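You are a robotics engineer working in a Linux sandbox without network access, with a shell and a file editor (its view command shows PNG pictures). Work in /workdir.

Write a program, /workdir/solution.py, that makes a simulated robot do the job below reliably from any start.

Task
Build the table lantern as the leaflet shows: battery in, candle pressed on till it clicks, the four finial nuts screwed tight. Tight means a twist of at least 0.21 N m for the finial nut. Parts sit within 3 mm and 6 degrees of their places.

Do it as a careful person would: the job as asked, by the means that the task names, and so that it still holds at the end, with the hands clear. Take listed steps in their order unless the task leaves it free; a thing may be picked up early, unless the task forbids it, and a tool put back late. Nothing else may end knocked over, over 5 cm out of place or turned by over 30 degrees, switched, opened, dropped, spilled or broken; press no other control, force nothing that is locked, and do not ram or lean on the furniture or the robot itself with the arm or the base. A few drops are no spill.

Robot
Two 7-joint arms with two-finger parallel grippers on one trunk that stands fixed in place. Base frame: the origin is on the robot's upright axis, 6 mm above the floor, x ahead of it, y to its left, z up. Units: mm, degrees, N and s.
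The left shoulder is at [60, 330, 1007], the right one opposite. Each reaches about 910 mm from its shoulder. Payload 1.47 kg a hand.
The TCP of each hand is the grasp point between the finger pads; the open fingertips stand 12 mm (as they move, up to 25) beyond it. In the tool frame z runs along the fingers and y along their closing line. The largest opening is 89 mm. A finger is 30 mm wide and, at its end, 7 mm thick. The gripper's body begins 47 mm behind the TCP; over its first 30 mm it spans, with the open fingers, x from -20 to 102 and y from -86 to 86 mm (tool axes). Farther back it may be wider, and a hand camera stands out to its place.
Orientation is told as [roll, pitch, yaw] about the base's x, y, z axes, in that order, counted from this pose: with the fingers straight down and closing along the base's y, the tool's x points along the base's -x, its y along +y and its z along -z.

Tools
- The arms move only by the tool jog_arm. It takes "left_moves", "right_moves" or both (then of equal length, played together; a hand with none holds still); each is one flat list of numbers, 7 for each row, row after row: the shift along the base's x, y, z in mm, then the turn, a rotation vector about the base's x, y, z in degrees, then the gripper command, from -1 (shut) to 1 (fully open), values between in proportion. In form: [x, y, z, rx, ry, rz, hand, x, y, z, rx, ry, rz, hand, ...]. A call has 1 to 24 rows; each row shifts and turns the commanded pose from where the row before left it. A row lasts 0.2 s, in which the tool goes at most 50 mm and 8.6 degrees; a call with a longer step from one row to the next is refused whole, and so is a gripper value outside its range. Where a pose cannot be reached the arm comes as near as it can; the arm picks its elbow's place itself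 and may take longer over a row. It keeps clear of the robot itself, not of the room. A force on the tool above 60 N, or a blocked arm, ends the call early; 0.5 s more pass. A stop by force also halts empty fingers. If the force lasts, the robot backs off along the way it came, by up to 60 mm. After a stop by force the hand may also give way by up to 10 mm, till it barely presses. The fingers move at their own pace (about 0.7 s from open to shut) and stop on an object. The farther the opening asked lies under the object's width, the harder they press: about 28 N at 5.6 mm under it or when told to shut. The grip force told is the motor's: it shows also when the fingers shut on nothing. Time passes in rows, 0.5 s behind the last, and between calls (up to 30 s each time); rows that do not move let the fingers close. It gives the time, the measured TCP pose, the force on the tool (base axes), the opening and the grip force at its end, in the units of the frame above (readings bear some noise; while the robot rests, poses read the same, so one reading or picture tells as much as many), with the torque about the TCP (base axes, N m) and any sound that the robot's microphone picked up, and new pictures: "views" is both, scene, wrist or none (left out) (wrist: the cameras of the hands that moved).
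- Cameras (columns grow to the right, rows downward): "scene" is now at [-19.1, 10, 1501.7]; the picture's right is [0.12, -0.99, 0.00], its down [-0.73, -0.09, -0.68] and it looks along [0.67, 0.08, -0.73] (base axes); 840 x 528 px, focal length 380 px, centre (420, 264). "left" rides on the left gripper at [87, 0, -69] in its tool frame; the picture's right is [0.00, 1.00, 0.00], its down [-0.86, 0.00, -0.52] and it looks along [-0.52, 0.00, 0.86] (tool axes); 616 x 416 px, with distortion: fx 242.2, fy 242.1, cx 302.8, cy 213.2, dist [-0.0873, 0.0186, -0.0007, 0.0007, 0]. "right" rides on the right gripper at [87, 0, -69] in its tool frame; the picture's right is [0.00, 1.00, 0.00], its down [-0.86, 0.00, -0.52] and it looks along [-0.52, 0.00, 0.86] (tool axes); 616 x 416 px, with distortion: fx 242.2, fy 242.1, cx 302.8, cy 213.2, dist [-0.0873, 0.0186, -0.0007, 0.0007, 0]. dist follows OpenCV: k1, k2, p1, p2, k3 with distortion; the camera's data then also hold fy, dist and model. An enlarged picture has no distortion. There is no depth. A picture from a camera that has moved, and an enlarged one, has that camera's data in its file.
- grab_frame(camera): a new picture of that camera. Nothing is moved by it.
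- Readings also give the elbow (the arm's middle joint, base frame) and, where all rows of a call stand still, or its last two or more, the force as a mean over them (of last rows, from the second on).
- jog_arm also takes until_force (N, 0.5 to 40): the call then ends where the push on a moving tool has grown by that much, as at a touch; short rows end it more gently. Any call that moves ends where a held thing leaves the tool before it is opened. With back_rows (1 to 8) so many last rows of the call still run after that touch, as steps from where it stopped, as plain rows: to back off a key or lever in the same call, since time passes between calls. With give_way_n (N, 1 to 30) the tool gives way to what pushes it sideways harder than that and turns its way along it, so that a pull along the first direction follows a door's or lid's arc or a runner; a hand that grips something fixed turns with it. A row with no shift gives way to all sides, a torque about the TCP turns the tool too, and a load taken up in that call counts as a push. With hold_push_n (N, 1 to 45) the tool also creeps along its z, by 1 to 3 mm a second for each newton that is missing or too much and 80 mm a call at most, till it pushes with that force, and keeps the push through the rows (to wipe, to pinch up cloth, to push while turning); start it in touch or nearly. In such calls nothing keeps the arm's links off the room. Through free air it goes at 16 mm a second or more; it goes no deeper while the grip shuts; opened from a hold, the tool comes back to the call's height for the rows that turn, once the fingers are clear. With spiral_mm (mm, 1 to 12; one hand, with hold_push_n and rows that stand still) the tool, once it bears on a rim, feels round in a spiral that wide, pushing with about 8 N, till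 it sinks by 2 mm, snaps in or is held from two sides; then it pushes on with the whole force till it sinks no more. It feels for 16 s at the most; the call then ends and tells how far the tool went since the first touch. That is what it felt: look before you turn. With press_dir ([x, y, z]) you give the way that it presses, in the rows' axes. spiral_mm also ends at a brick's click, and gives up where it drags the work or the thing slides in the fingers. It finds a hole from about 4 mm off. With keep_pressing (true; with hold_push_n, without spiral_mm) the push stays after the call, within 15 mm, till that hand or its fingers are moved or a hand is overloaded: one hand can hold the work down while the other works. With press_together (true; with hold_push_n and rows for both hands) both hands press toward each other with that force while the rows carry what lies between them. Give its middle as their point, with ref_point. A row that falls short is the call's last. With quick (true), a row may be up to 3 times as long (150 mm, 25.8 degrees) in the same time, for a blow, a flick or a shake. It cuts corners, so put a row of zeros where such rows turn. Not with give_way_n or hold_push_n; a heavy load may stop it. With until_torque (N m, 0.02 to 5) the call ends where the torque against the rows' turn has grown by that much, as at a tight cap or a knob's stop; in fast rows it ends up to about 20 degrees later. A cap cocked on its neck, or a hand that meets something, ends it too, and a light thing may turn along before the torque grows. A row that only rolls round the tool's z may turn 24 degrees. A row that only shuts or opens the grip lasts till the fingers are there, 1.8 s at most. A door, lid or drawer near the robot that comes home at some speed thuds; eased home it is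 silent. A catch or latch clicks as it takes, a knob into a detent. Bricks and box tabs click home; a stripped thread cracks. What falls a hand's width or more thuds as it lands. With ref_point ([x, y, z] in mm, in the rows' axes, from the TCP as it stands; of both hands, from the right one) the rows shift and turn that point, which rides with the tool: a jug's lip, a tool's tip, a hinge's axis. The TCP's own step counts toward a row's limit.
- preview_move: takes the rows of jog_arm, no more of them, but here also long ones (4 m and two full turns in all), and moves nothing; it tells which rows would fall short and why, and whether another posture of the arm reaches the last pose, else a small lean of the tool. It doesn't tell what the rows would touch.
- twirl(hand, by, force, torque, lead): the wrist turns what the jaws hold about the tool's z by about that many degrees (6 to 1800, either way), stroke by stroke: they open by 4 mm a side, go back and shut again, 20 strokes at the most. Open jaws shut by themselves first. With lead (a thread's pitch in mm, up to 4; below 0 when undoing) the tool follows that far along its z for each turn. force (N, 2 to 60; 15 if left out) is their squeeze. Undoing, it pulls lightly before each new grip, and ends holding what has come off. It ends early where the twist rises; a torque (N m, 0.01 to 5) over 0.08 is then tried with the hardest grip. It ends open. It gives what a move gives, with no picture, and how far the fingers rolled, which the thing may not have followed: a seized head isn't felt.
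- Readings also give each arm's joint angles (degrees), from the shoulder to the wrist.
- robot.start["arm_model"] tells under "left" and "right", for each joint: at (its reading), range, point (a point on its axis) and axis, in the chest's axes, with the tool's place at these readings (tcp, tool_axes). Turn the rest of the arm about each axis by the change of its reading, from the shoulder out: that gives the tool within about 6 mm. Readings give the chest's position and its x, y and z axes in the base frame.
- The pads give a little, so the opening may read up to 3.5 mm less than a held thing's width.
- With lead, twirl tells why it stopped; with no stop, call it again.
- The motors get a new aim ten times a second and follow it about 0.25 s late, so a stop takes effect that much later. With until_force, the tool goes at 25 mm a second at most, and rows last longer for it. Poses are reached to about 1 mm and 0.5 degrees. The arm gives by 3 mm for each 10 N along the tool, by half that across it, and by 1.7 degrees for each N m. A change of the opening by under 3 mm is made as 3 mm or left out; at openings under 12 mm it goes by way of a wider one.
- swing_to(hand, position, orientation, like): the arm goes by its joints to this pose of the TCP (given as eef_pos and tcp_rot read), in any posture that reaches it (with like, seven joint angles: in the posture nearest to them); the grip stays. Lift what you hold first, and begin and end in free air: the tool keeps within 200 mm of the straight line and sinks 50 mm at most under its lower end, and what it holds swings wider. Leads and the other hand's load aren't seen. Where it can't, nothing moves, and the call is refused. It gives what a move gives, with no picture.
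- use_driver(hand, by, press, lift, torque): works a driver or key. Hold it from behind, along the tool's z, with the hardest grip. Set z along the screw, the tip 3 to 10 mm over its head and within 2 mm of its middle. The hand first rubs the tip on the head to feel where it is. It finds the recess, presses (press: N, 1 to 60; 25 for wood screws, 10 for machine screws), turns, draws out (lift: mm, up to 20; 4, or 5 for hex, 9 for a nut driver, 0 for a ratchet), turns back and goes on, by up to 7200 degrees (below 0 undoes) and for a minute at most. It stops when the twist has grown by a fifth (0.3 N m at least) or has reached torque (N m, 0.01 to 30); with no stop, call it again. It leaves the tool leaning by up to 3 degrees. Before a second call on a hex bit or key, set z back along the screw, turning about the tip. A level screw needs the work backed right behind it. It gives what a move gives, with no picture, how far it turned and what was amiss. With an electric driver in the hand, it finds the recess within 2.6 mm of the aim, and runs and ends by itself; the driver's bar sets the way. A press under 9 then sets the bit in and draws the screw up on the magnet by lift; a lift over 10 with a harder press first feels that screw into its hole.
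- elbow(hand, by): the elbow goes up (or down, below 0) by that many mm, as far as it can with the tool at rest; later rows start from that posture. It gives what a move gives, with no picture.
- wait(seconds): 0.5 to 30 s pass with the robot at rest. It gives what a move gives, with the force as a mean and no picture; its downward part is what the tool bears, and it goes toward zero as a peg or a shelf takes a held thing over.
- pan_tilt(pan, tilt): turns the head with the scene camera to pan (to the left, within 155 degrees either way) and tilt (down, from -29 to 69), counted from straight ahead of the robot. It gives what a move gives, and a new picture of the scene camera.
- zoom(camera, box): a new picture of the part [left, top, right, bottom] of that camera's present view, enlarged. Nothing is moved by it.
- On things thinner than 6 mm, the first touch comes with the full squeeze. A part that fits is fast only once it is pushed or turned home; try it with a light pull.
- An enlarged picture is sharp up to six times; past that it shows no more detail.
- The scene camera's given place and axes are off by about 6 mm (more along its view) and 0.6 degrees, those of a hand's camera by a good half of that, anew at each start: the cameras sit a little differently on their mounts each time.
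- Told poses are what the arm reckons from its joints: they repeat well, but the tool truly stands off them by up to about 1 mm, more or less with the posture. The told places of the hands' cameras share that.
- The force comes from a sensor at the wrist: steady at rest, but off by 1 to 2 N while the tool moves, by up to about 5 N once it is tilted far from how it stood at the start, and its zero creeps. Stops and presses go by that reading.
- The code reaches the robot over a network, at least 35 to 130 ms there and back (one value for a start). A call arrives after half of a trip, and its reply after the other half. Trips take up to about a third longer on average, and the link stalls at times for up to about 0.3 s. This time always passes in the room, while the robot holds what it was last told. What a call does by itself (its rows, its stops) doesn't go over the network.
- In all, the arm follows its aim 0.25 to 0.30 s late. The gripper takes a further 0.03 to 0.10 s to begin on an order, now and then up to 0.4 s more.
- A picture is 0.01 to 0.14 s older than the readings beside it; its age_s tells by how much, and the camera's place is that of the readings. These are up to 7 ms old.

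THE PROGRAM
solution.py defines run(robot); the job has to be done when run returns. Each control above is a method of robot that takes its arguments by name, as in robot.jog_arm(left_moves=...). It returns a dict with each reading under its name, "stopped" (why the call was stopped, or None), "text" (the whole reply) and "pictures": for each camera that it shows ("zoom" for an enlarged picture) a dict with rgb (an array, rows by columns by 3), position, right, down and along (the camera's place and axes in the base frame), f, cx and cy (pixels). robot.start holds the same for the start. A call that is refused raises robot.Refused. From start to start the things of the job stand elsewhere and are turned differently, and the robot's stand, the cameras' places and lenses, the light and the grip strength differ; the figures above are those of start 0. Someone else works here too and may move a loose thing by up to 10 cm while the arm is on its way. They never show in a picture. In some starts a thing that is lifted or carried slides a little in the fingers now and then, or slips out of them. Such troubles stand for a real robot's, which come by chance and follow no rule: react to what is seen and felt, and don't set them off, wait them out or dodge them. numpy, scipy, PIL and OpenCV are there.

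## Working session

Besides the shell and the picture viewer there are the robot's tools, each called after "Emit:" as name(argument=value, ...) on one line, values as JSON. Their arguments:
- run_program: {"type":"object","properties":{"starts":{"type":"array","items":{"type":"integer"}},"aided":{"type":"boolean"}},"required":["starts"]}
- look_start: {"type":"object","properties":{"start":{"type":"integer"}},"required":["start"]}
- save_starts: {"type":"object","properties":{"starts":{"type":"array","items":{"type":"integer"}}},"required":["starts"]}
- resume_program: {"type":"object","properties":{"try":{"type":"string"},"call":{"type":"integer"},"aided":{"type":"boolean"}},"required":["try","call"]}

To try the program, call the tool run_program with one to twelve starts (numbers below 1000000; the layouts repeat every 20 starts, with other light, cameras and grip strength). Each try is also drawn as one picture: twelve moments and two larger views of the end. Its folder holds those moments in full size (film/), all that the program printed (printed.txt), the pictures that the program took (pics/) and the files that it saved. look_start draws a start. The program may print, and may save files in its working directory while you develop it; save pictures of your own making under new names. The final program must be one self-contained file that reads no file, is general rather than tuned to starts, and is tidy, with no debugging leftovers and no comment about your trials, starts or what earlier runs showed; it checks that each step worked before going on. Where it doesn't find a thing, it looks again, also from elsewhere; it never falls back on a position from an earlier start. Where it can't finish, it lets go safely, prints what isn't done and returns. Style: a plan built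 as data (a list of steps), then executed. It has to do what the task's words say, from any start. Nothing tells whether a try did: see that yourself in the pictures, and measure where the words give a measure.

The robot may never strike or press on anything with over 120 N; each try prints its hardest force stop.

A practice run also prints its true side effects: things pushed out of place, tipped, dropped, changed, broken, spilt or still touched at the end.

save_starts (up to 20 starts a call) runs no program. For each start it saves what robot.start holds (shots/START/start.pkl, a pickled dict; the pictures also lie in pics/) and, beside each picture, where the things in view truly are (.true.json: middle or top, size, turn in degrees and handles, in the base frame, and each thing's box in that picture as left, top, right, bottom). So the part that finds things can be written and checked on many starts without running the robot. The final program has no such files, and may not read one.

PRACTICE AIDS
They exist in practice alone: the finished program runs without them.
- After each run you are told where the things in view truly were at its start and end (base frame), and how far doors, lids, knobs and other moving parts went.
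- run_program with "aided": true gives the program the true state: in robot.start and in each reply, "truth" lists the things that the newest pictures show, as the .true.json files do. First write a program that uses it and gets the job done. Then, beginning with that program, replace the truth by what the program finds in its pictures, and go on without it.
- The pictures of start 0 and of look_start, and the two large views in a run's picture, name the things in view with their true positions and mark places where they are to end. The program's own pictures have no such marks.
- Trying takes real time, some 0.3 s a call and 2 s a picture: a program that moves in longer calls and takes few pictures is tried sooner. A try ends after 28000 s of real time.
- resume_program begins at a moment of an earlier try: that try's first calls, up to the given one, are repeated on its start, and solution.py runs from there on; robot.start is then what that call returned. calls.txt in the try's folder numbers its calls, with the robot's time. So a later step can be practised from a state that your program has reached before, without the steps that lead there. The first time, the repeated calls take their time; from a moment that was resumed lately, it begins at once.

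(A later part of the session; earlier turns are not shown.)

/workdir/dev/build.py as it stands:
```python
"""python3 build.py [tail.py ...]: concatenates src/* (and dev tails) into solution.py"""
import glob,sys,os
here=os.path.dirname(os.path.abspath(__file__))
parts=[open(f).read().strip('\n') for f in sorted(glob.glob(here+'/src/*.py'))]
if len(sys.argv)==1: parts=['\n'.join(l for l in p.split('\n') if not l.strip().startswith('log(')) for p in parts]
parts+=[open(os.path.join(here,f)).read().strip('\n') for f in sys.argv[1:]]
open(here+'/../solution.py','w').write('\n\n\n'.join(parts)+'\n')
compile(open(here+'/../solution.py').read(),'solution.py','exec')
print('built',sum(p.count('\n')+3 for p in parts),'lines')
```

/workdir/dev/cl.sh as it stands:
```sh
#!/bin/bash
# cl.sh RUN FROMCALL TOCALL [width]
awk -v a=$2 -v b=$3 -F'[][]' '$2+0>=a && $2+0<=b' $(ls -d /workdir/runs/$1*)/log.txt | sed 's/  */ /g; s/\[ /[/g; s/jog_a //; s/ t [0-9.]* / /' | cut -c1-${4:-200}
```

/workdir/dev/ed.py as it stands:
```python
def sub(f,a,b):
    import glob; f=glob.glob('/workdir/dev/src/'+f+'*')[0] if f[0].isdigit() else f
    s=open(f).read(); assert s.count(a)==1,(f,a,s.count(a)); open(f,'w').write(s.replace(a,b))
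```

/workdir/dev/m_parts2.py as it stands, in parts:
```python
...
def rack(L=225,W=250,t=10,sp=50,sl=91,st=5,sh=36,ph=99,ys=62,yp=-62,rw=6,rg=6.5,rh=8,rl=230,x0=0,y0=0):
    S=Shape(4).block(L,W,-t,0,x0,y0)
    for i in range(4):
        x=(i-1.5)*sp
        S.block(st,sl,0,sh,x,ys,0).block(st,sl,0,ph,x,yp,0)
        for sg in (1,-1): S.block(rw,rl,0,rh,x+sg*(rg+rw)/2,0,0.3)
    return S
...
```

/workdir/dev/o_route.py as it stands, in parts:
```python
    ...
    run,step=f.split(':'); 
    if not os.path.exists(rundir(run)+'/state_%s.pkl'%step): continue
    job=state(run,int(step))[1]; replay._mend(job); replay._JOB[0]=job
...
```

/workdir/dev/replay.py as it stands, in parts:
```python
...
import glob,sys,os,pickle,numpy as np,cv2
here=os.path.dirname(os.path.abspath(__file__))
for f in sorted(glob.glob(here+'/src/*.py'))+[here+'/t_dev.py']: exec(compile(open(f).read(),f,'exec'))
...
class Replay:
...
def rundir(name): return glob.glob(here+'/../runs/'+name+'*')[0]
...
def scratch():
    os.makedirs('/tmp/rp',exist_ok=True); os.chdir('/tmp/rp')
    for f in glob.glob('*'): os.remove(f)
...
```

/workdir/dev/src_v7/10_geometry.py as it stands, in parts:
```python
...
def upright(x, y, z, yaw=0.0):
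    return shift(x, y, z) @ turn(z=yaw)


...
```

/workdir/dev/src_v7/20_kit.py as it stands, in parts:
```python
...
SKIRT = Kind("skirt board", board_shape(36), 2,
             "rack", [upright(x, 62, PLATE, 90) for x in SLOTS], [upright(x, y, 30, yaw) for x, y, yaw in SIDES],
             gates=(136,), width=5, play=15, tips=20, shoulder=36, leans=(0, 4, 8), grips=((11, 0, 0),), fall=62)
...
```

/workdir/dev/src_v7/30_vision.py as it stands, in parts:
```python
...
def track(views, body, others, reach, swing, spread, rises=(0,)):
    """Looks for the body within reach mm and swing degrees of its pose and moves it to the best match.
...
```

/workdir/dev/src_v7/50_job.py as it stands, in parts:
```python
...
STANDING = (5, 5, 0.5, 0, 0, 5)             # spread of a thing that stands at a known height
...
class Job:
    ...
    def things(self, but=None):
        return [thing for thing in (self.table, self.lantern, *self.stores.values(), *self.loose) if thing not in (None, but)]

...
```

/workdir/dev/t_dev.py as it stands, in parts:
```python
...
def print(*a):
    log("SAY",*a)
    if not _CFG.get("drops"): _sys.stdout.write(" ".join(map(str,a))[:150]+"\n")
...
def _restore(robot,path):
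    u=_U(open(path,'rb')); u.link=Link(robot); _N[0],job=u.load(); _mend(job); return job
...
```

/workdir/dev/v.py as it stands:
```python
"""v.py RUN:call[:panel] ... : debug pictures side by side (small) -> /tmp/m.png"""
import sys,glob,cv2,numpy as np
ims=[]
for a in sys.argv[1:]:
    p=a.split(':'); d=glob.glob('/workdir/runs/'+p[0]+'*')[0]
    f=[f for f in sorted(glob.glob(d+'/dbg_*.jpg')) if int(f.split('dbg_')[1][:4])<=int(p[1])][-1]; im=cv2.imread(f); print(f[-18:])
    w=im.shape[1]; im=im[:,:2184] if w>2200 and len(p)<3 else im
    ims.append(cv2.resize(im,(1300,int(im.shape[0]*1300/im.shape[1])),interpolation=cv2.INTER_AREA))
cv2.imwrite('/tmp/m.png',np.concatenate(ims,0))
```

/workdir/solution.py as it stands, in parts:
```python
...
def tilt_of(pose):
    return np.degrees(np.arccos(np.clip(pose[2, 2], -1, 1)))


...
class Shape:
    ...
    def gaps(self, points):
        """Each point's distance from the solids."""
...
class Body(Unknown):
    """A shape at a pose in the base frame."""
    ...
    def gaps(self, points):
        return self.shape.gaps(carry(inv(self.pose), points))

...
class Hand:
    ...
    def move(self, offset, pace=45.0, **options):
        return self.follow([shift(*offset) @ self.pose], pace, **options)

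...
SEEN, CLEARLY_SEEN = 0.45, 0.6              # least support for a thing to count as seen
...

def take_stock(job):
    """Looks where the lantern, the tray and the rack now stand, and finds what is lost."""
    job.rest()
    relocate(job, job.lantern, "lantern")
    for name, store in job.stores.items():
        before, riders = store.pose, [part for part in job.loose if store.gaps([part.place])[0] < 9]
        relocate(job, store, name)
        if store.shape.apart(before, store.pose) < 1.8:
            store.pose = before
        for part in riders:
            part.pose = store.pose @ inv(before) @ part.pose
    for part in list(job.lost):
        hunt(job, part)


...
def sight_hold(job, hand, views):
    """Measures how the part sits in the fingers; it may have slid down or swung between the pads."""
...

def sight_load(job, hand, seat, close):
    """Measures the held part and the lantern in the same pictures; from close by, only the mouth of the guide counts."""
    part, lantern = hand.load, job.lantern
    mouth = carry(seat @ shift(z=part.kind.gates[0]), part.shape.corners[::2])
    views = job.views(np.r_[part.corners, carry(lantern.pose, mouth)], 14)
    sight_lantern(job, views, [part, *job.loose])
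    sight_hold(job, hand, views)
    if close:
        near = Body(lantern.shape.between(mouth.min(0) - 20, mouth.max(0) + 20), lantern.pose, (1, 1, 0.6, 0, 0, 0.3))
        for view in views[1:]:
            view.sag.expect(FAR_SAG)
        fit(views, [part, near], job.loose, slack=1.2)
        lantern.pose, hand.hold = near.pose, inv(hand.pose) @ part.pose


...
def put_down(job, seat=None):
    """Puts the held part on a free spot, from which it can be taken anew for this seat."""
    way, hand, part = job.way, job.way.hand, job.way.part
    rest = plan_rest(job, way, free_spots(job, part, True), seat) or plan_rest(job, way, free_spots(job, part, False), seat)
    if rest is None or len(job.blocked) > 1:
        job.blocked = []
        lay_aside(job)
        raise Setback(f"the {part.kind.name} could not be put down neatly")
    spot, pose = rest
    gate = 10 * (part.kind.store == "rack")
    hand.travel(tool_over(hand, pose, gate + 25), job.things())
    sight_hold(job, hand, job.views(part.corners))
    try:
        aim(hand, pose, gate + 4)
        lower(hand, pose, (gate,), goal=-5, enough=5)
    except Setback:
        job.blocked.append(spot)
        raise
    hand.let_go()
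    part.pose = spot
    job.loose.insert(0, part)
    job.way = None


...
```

```bash
cd /workdir/dev; cp -r src src_v7; python3 build.py; python3 lint.py | grep -v "unused local"; grep -n "log(" ../solution.py | head; cp ../solution.py sol_v7.py; tail -5 ../solution.py; ./cl.sh 065_start25 1371 1421 170 | grep -v "\. r 2 " | cut -c1-170 | head -40
```

```text
built 2465 lines
unused globals {'run'}
longest line 140
525:        self.tones = np.log(self.rgb + 30)
    print("The lantern is built.")


def run(robot):
    execute(Job(robot), PLAN)
[1371] . r 1 [0. 0. 0.] [573.9, -385.0, 774.7] [0.3, 15.3, -34.7] F [0.0, 0.5, -0.5] w 51.3 
[1371] way right [23.65 0. 59.21 0. 165. 0. ] 
[1372] . r 1 [0. 0. 20.] [573.0, -385.2, 793.8] [0.3, 15.3, -34.7] F [-0.3, 0.4, -1.2] w 51.3 
[1373] . r 1 [0. 0. 0.] [573.7, -385.1, 794.9] [0.4, 15.2, -34.6] F [-0.2, 0.6, -1.1] w 20.5 
[1374] . r 24 [-63.4 -0.9 56.1] [509.1, -386.1, 849.6] [-13.7, 48.3, -155.7] F [-0.2, 0.2, -1.2] w 20.5 
[1375] . r 17 [-46.8 -0.7 41.4] [461.1, -386.4, 891.3] [-89.7, -0.2, 125.6] F [0.0, 0.0, -1.3] w 20.5 
[1379] best board 1 sup 0.82 [0.81 0.22 0.33] moved [0.45 -0.62 1.52 0.25 0.34 0.38]
[1379] track board (8, 5) sup 0.82 [0.81 0.23 0.31] [535.73 -374.36 747.04 37.54 105.01 104.82] moved [-0. -0.04 0.04 -0.01 0.01 0.01]
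[1380] . r 24 [3. 0.7 -115.3] {'until_force': 5} [464.4, -385.4, 774.5] [-89.7, -0.1, 126.2] F [-0.2, 0.1, -1.0] w 20.5 
[1381] . r 14 [32.3 23.5 -28.5] {'until_force': 5} [496.7, -362.5, 746.8] [-89.7, -0.1, 126.2] F [-0.5, 0.0, -1.1] w 20.5 
[1382] . r 1 [0. 0. 0.] [496.4, -362.6, 746.7] [-89.6, -0.1, 126.2] F [-0.6, 0.0, -1.2] w 20.5 
[1385] . r 1 [0. 0. 0.] [496.5, -361.8, 748.2] [-89.8, 0.1, 126.2] F [-1.1, 0.0, 1.4] w 4.8 
[1386] . r 3 [0. 0. 14.] [496.4, -361.6, 761.2] [-89.6, -0.1, 126.1] F [-0.4, 0.0, -1.1] w 4.8 
[1387] . r 24 [144.5 215.9 178.7] [640.7, -145.5, 939.5] [-9.2, 5.8, 92.1] F [-0.1, -0.5, -1.2] w 4.8 
[1388] . r 6 [22.8 34.1 -98.5] [664.5, -110.1, 842.1] [-0.3, 14.7, 86.3] F [-0.5, 1.0, -0.3] w 4.8 
[1392] best board 1 sup 0.85 [0.82 0.65 0.61] moved [-0.85 -1.16 0.16 -1.27 0.32 0.22]
[1393] . r 6 [0.1 0.2 -21.2] {'until_force': 5} [663.9, -110.9, 820.4] [1.2, 14.7, 86.4] F [-0.4, 0.5, -1.8] w 4.8 
[1394] . r 1 [0. 0. 0.] [664.1, -111.1, 820.5] [1.1, 14.7, 86.4] F [0.0, 0.6, -1.5] w 4.8 
[1397] aimed [-0.12 -0.01 14.42 -0.28 0.18 0.02]
[1398] . r 18 [0. 0. -19.4] {'until_force': 3.5} [663.7, -110.8, 817.1] [1.1, 14.7, 86.4] F [0.2, 0.2, -0.4] w 4.8 STOP 6 (right hand): on the row's line, as far along as
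[1398] lower -5 [0.08 0.01 10.82 -0.19 0.19 -0.01] [-0.4 0. 0.6]
[1399] . r 11 [0. 0. -2.] [663.1, -110.3, 817.2] [1.1, 14.7, 86.1] F [-0.7, -0.2, 2.9] w 4.8 
[1401] . r 14 [0. 0. -15.9] {'until_force': 3.5} [663.3, -110.1, 817.2] [1.1, 14.7, 86.2] F [0.0, 0.3, -0.5] w 4.8 STOP 3 (right hand): on the row's line, as far along as
[1401] lower -5 [0.75 0.59 10.92 -0.19 0.19 -0.21] [-0.6 0.1 0.5]
[1402] . r 11 [0. 0. -2.] [663.1, -110.5, 817.2] [1.2, 14.7, 86.5] F [-1.5, -0.4, 3.4] w 4.8 
[1405] . r 14 [0. 0. -15.9] {'until_force': 3.5} [662.6, -110.8, 817.2] [1.2, 14.7, 86.6] F [-0.1, 0.2, 0.2] w 4.8 STOP 4 (right hand): on the row's line, as far along as
[1405] lower -5 [0. 1.07 10.92 -0.09 0.19 0.17] [-0.7 0. 1.2]
[1406] . r 11 [0. 0. -2.] [662.3, -112.0, 817.1] [1.1, 14.8, 86.3] F [-0.6, -0.5, 2.8] w 4.8 
[1408] . r 14 [0. 0. -15.9] {'until_force': 3.5} [662.0, -112.1, 817.1] [1.1, 14.7, 86.3] F [0.5, 0.6, -0.5] w 4.8 STOP 4 (right hand): on the row's line, as far along as
[1408] lower -5 [-1.34 1.68 10.82 -0.19 0.19 -0.11] [-0.1 0.4 0.5]
[1409] . r 11 [0. 0. -2.] [662.7, -112.4, 817.1] [1.1, 14.8, 86.3] F [-0.3, -0.7, 2.7] w 4.8 
[1410] . r 14 [0. 0. -15.9] {'until_force': 3.5} [662.3, -111.8, 817.1] [1.2, 14.7, 86.4] F [0.4, 0.1, -0.2] w 4.8 STOP 4 (right hand): on the row's line, as far along as
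[1410] lower -5 [-1.02 1.44 10.82 -0.09 0.19 -0.03] [-0.2 -0.1 0.8]
[1411] . r 11 [0. 0. -2.] [663.1, -111.8, 817.1] [0.7, 14.7, 86.2] F [0.8, -0.1, 2.4] w 4.8 
[1412] . r 14 [0. 0. -15.8] {'until_force': 3.5} [662.2, -111.6, 817.1] [1.0, 14.7, 86.3] F [0.0, 0.9, -0.3] w 4.8 STOP 3 (right hand): on the row's line, as far along as
[1412] lower -5 [-0.82 1.41 10.82 -0.28 0.18 -0.08] [-0.6 0.7 0.7]
[1412] SAY skirt board 3: the skirt board does not go in
[1413] . r 10 [-0.9 -0.3 187.3] {'until_force': 12} [661.3, -111.7, 1004.1] [0.0, 14.2, 86.1] F [0.0, 0.4, -0.7] w 4.8 
[1417] track lantern (12, 6) sup 0.73 [0.75 0.74 0.67] [584.37 29.91 745.26 0. -0. 2.23] moved [-0.06 -0.05 0.07 0. -0. 0.07]
[1418] . r 19 [10.4 -338.1 -79.1] [671.4, -450.7, 924.7] [0.1, 0.1, 169.0] F [0.4, 0.2, -1.1] w 4.8 
```

```bash
cd /workdir/dev; ./cl.sh 065_start25 0 9999 170 | grep "track body" | awk '$0 ~ /\[6[0-9][0-9]\.[0-9]* -2/' | cut -c1-130; python3 v.py 065_start25:1392
```

```text
[561] track body (12, 6) sup 0.59 [0.53 0.53 0.59] [682.28 -213.81 745.35 0. -0. -3.98] moved [0.5 -0.21 0.16 0. -0. 0.09]
[565] track body (36, 18) sup 0.62 [0.54 0.55 0.63] [682.19 -213.99 745.32 0. 0. -3.97] moved [0.42 -0.4 0.12 0. 0. 0.11]
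[794] track body (12, 6) sup 0.60 [0.48 0.52 0.6 ] [682.24 -214.28 745.32 0. -0. -4.02] moved [0.49 -0.68 0.13 0. -0. 0.06]
[798] track body (36, 18) sup 0.62 [0.51 0.52 0.62] [682.13 -214.19 745.32 0. 0. -3.96] moved [0.38 -0.6 0.12 0. 0. 0.11]
[837] track body (12, 6) sup 0.59 [0.47 0.52 0.58] [682.15 -214.25 745.4 0. -0. -3.99] moved [0.41 -0.65 0.2 0. -0. 0.09]
[841] track body (36, 18) sup 0.61 [0.53 0.53 0.58] [682.2 -214. 745.31 0. 0. -3.92] moved [0.43 -0.4 0.12 0. 0. 0.15]
[879] track body (12, 6) sup 0.59 [0.5 0.55 0.57] [682.37 -214.27 745.36 0. -0. -4.01] moved [0.63 -0.66 0.16 0. -0. 0.07]
[883] track body (36, 18) sup 0.61 [0.53 0.55 0.59] [682.29 -214.18 745.34 0. 0. -3.93] moved [0.54 -0.58 0.15 0. 0. 0.15]
[921] track body (12, 6) sup 0.59 [0.49 0.53 0.59] [682.25 -214.3 745.39 0. -0. -4.02] moved [0.51 -0.71 0.19 0. -0. 0.05]
[925] track body (36, 18) sup 0.61 [0.53 0.54 0.61] [682.16 -214.21 745.4 0. 0. -3.96] moved [0.41 -0.62 0.2 0. 0. 0.11]
[964] track body (12, 6) sup 0.59 [0.51 0.54 0.6 ] [682.31 -214.22 745.4 0. -0. -4.01] moved [0.56 -0.61 0.2 0. -0. 0.07]
[968] track body (36, 18) sup 0.61 [0.54 0.54 0.62] [682.24 -214.09 745.38 0. 0. -3.93] moved [0.48 -0.5 0.18 0. 0. 0.14]
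[1006] track body (12, 6) sup 0.59 [0.51 0.55 0.6 ] [682.34 -214.22 745.37 0. -0. -4.02] moved [0.59 -0.61 0.17 0. -0. 0.06]
[1010] track body (36, 18) sup 0.61 [0.53 0.54 0.62] [682.17 -214.2 745.4 0. 0. -3.96] moved [0.42 -0.61 0.2 0. 0. 0.12]
[1048] track body (12, 6) sup 0.59 [0.48 0.53 0.55] [682.23 -214.27 745.37 0. -0. -3.99] moved [0.48 -0.67 0.17 0. -0. 0.08]
[1052] track body (36, 18) sup 0.61 [0.52 0.54 0.59] [682.17 -214.16 745.34 0. 0. -3.93] moved [0.41 -0.57 0.15 0. 0. 0.15]
[1103] track body (12, 6) sup 0.55 [0.47 0.5 0.55] [682.72 -213.97 745.07 -0. 0. -3.89] moved [0.95 -0.34 -0.13 -0. 0. 0.18]
[1107] track body (36, 18) sup 0.58 [0.52 0.51 0.58] [682.62 -213.97 745.08 -0. 0. -3.89] moved [0.85 -0.35 -0.12 -0. 0. 0.19]
[1148] track body (12, 6) sup 0.55 [0.47 0.5 0.53] [682.63 -213.98 745.1 -0. 0. -3.88] moved [0.86 -0.35 -0.09 -0. 0. 0.19]
[1152] track body (36, 18) sup 0.58 [0.51 0.51 0.59] [682.59 -214.13 745.07 -0. 0. -3.88] moved [0.84 -0.51 -0.13 -0. 0. 0.2 ]
[1191] track body (12, 6) sup 0.56 [0.47 0.5 0.58] [682.58 -214.09 745.17 0. 0. -3.89] moved [0.82 -0.47 -0.03 -0. 0. 0.19]
[1195] track body (36, 18) sup 0.58 [0.52 0.51 0.59] [682.62 -214.09 745.08 -0. 0. -3.89] moved [0.86 -0.47 -0.12 -0. 0. 0.18]
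[1237] track body (12, 6) sup 0.55 [0.49 0.5 0.55] [682.57 -213.85 745.14 -0. 0. -3.89] moved [0.79 -0.23 -0.06 -0. 0. 0.19]
[1241] track body (36, 18) sup 0.58 [0.54 0.51 0.6 ] [682.55 -213.93 745.1 -0. 0. -3.88] moved [0.78 -0.31 -0.1 -0. 0. 0.19]
[1279] track body (12, 6) sup 0.57 [0.45 0.52 0.6 ] [682.4 -214.23 745.2 0. 0. -3.92] moved [0.65 -0.62 0. 0. 0. 0.16]
[1283] track body (36, 18) sup 0.58 [0.53 0.52 0.6 ] [682.49 -213.99 745.13 -0. 0. -3.85] moved [0.72 -0.37 -0.06 -0. 0. 0.22]
[1324] track body (12, 6) sup 0.56 [0.49 0.5 0.56] [682.53 -213.91 745.17 -0. 0. -3.9 ] moved [0.75 -0.29 -0.03 -0. 0. 0.18]
[1328] track body (36, 18) sup 0.58 [0.53 0.51 0.59] [682.54 -213.95 745.13 -0. 0. -3.88] moved [0.77 -0.33 -0.06 -0. 0. 0.19]
[1437] track body (12, 6) sup 0.58 [0.53 0.49 0.53] [685.88 -213.01 745.28 -0. 0. -4.47] moved [4.03 0.84 0.09 -0. 0. -0.39]
[1441] track body (36, 18) sup 0.60 [0.51 0.51 0.62] [685.64 -213.34 745.31 0. 0. -4.46] moved [3.82 0.5 0.11 0. 0. -0.38]
[1504] track body (12, 6) sup 0.60 [0.56 0.53 0.53] [685.99 -212.88 745.22 -0. 0. -4.48] moved [0.31 0.48 0.02 -0. 0. -0.02]
[1508] track body (36, 18) sup 0.62 [0.56 0.54 0.62] [685.85 -213.11 745.25 0. 0. -4.43] moved [0.19 0.24 0.06 -0. 0. 0.03]
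[1561] track body (12, 6) sup 0.58 [0.46 0.48 0.6 ] [688.19 -213.32 745.46 0. -0. -5.06] moved [2.55 0.22 0.26 0. -0. -0.6 ]
[1565] track body (36, 18) sup 0.61 [0.54 0.5 0.61] [688.39 -213.01 745.29 0. 0. -4.99] moved [2.72 0.54 0.09 0. 0. -0.53]
[1617] track body (12, 6) sup 0.59 [0.55 0.49 0.5 ] [694.75 -213.72 745.23 -0. -0. -6.76] moved [6.4 -0.15 0.03 -0. -0. -1.77]
[1621] track body (36, 18) sup 0.57 [0.29 0.26 0.43] [691.39 -214.05 745. -0. 0. -6.62] moved [3.08 -0.77 -0.2 -0. 0. -1.62]
[1625] track body (130, 45) sup 0.67 [0.59 0.61 0.67] [693.86 -213.74 745.43 0. 0. -6.86] moved [5.51 -0.25 0.24 0. 0. -1.87]
[1663] track body (12, 6) sup 0.60 [0.54 0.5 0.5 ] [694.76 -213.92 745.19 -0. 0. -6.74] moved [0.92 -0.07 -0.01 -0. 0. 0.12]
[1667] track body (36, 18) sup 0.62 [0.55 0.52 0.57] [694.72 -214.04 745.18 -0. 0. -6.72] moved [0.89 -0.2 -0.02 -0. 0. 0.14]
[1705] track body (12, 6) sup 0.60 [0.58 0.51 0.54] [694.94 -213.75 745.16 -0. 0. -6.75] moved [1.08 0.11 -0.03 -0. 0. 0.11]
[1709] track body (36, 18) sup 0.62 [0.57 0.53 0.62] [694.75 -214. 745.19 -0. 0. -6.71] moved [0.91 -0.16 -0. -0. 0. 0.15]
[1748] track body (12, 6) sup 0.60 [0.57 0.5 0.53] [694.73 -213.7 745.23 -0. 0. -6.73] moved [0.86 0.14 0.03 -0. 0. 0.13]
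[1786] track body (12, 6) sup 0.59 [0.57 0.52 0.53] [695.02 -213.87 745.17 -0. 0. -6.75] moved [1.17 0.01 -0.02 -0. 0. 0.11]
[1790] track body (36, 18) sup 0.62 [0.55 0.53 0.61] [694.82 -214.14 745.19 -0. 0. -6.72] moved [1. -0.28 -0. -0. 0. 0.14]
[1841] track body (12, 6) sup 0.56 [0.57 0.41 0.45] [694.28 -212.23 744.95 -0. -0. -7.87] moved [0.25 1.55 -0.25 -0. -0. -1.01]
[1845] track body (36, 18) sup 0.57 [0.28 0.28 0.49] [697.81 -213.23 745.06 -0. 0. -7.78] moved [3.86 0.97 -0.14 -0. 0. -0.92]
[1849] track body (130, 45) sup 0.63 [0.56 0.56 0.62] [698.9 -213.33 745.34 0. 0. -8.01] moved [4.96 1. 0.15 -0. 0. -1.14]
[1936] track body (12, 6) sup 0.61 [0.62 0.49 0.56] [699.63 -213.04 745.33 0. -0. -7.91] moved [0.68 0.39 0.14 0. -0. 0.1 ]
/dbg_1392_best.jpg
```

View /tmp/m.png

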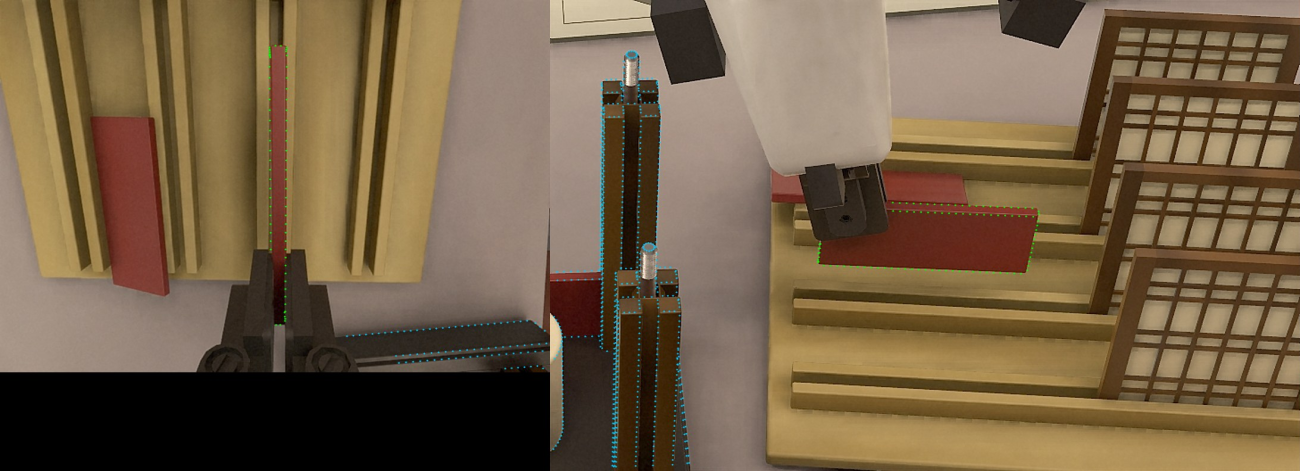

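```bash
cd /workdir/dev; cat > o_rack.py <<'EOF'
import sys; sys.argv=sys.argv[:1]+sys.argv[1:]
__name__='x'; exec(open('/workdir/dev/replay.py').read().replace("os.path.abspath(__file__)","'/workdir/dev/replay.py'"))
run,state,call,off=sys.argv[1],sys.argv[2],int(sys.argv[3]),int(sys.argv[4])
robot=Replay(rundir(run),call-4-off); job=_restore(robot,rundir(run)+'/state_%s.pkl'%state); _JOB[0]=job; scratch()
hand=job.busy=job.hands[1]; rack=job.stores['rack']; true=upright(*map(float,sys.argv[5:9]))
views=job.views(rack.corners)
for p in job.loose:
    if p.kind.store=='rack': p.pose=true@inv(rack.pose)@p.pose
job.loose=[p for p in job.loose if p.kind is not SKIRT]
for d in ((0,0,0),(4,0,0),(-3,2,1),(6,-3,-1.5)):
    rack.pose=true@upright(d[0],d[1],0,d[2]); track(views,rack,job.things(),8,2,STANDING)
EOF
OMP_NUM_THREADS=1 python3 o_rack.py 065_start25 11 1392 549 681.8 -213.6 745.2 -4.07; cp /tmp/rp/dbg_*track.jpg /tmp/t.jpg; python3 -c "
import cv2; im=cv2.imread('/tmp/t.jpg')[:,:2184]; cv2.imwrite('/tmp/m.png',cv2.resize(im,None,fx=.65,fy=.65,interpolation=cv2.INTER_AREA))"
```

```text
[774] track body (8, 2) sup 0.52 [0.54 0.28 0.38] [ 684.46 -213.47  745.99    0.     -0.     -4.49] moved [ 2.65  0.32  0.79  0.   -0.   -0.42]
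[774] track body (8, 2) sup 0.52 [0.54 0.28 0.39] [ 684.46 -213.48  746.      0.     -0.     -4.5 ] moved [-1.35  0.31  0.8   0.   -0.   -0.43]
[774] track body (8, 2) sup 0.52 [0.54 0.28 0.38] [ 684.46 -213.47  745.99    0.     -0.     -4.49] moved [ 5.62 -1.78  0.79  0.   -0.   -1.42]
[774] track body (8, 2) sup 0.52 [0.54 0.28 0.38] [ 684.46 -213.47  745.99    0.     -0.     -4.49] moved [-3.44  3.23  0.79  0.   -0.    1.08]
```

View /tmp/m.png

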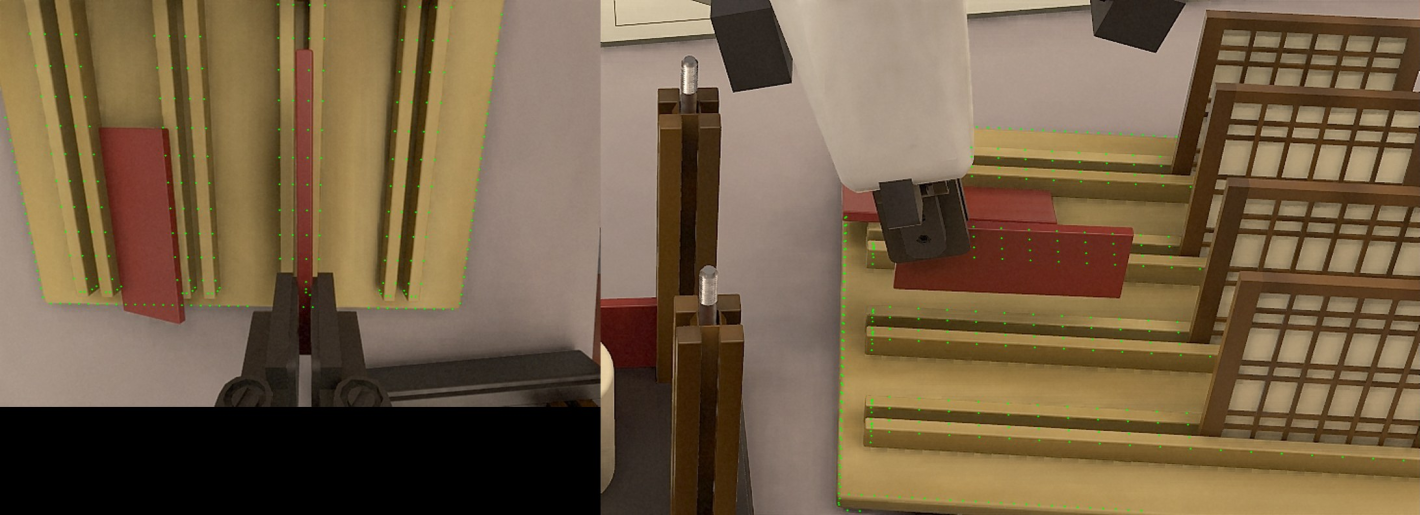

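```bash
cd /workdir/dev; cat > /tmp/e2.py <<'EOF'
from ed import sub
sub('55','''def take_stock(job):
''','''def carry_along(job, store, before):
    """Moves the parts that the tray or the rack bore at its earlier pose along with it; returns that move."""
    slide = store.pose @ inv(before)
    for part in job.loose:
        if Body(store.shape, before).gaps([part.place])[0] < 9:
            part.pose = slide @ part.pose
    return slide


def take_stock(job):
''')
sub('55','''        before, riders = store.pose, [part for part in job.loose if store.gaps([part.place])[0] < 9]
''','''        before = store.pose
''')
sub('55','''        for part in riders:
            part.pose = store.pose @ inv(before) @ part.pose
''','''        carry_along(job, store, before)
''')
sub('70','''    sight_hold(job, hand, job.views(part.corners))
    try:
''','''    views = job.views(part.corners)
    sight_hold(job, hand, views)
    if gate and tilt_of(spot) < 1:
        spot, pose = sight_rack(job, views, part) @ [spot, pose]
    try:
''')
sub('70','''def sight_load(job, hand, seat, close):
''','''def sight_rack(job, views, held):
    """Fits the rack, which slides at the lightest touch; returns how it has moved."""
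    rack = job.stores["rack"]
    before = rack.pose
    if track(views, rack, [held, *job.things()], 8, 2, STANDING) < SEEN:
        rack.pose = before
    return carry_along(job, rack, before)


def sight_load(job, hand, seat, close):
''')
EOF
PYTHONPATH=. python3 /tmp/e2.py; python3 -c "
import numpy as np
a=np.eye(4); a[0,3]=2; b=np.eye(4); b[1,3]=1
s,p=a@[b,np.eye(4)]; print(s[:3,3],p[:3,3])"; python3 build.py; python3 lint.py | grep -v "unused local"; rm -rf src_v7; cp -r src src_v7; cp ../solution.py sol_v7.py
```

```text
[2. 1. 0.] [2. 0. 0.]
built 2485 lines
unused globals {'run'}
longest line 140
```

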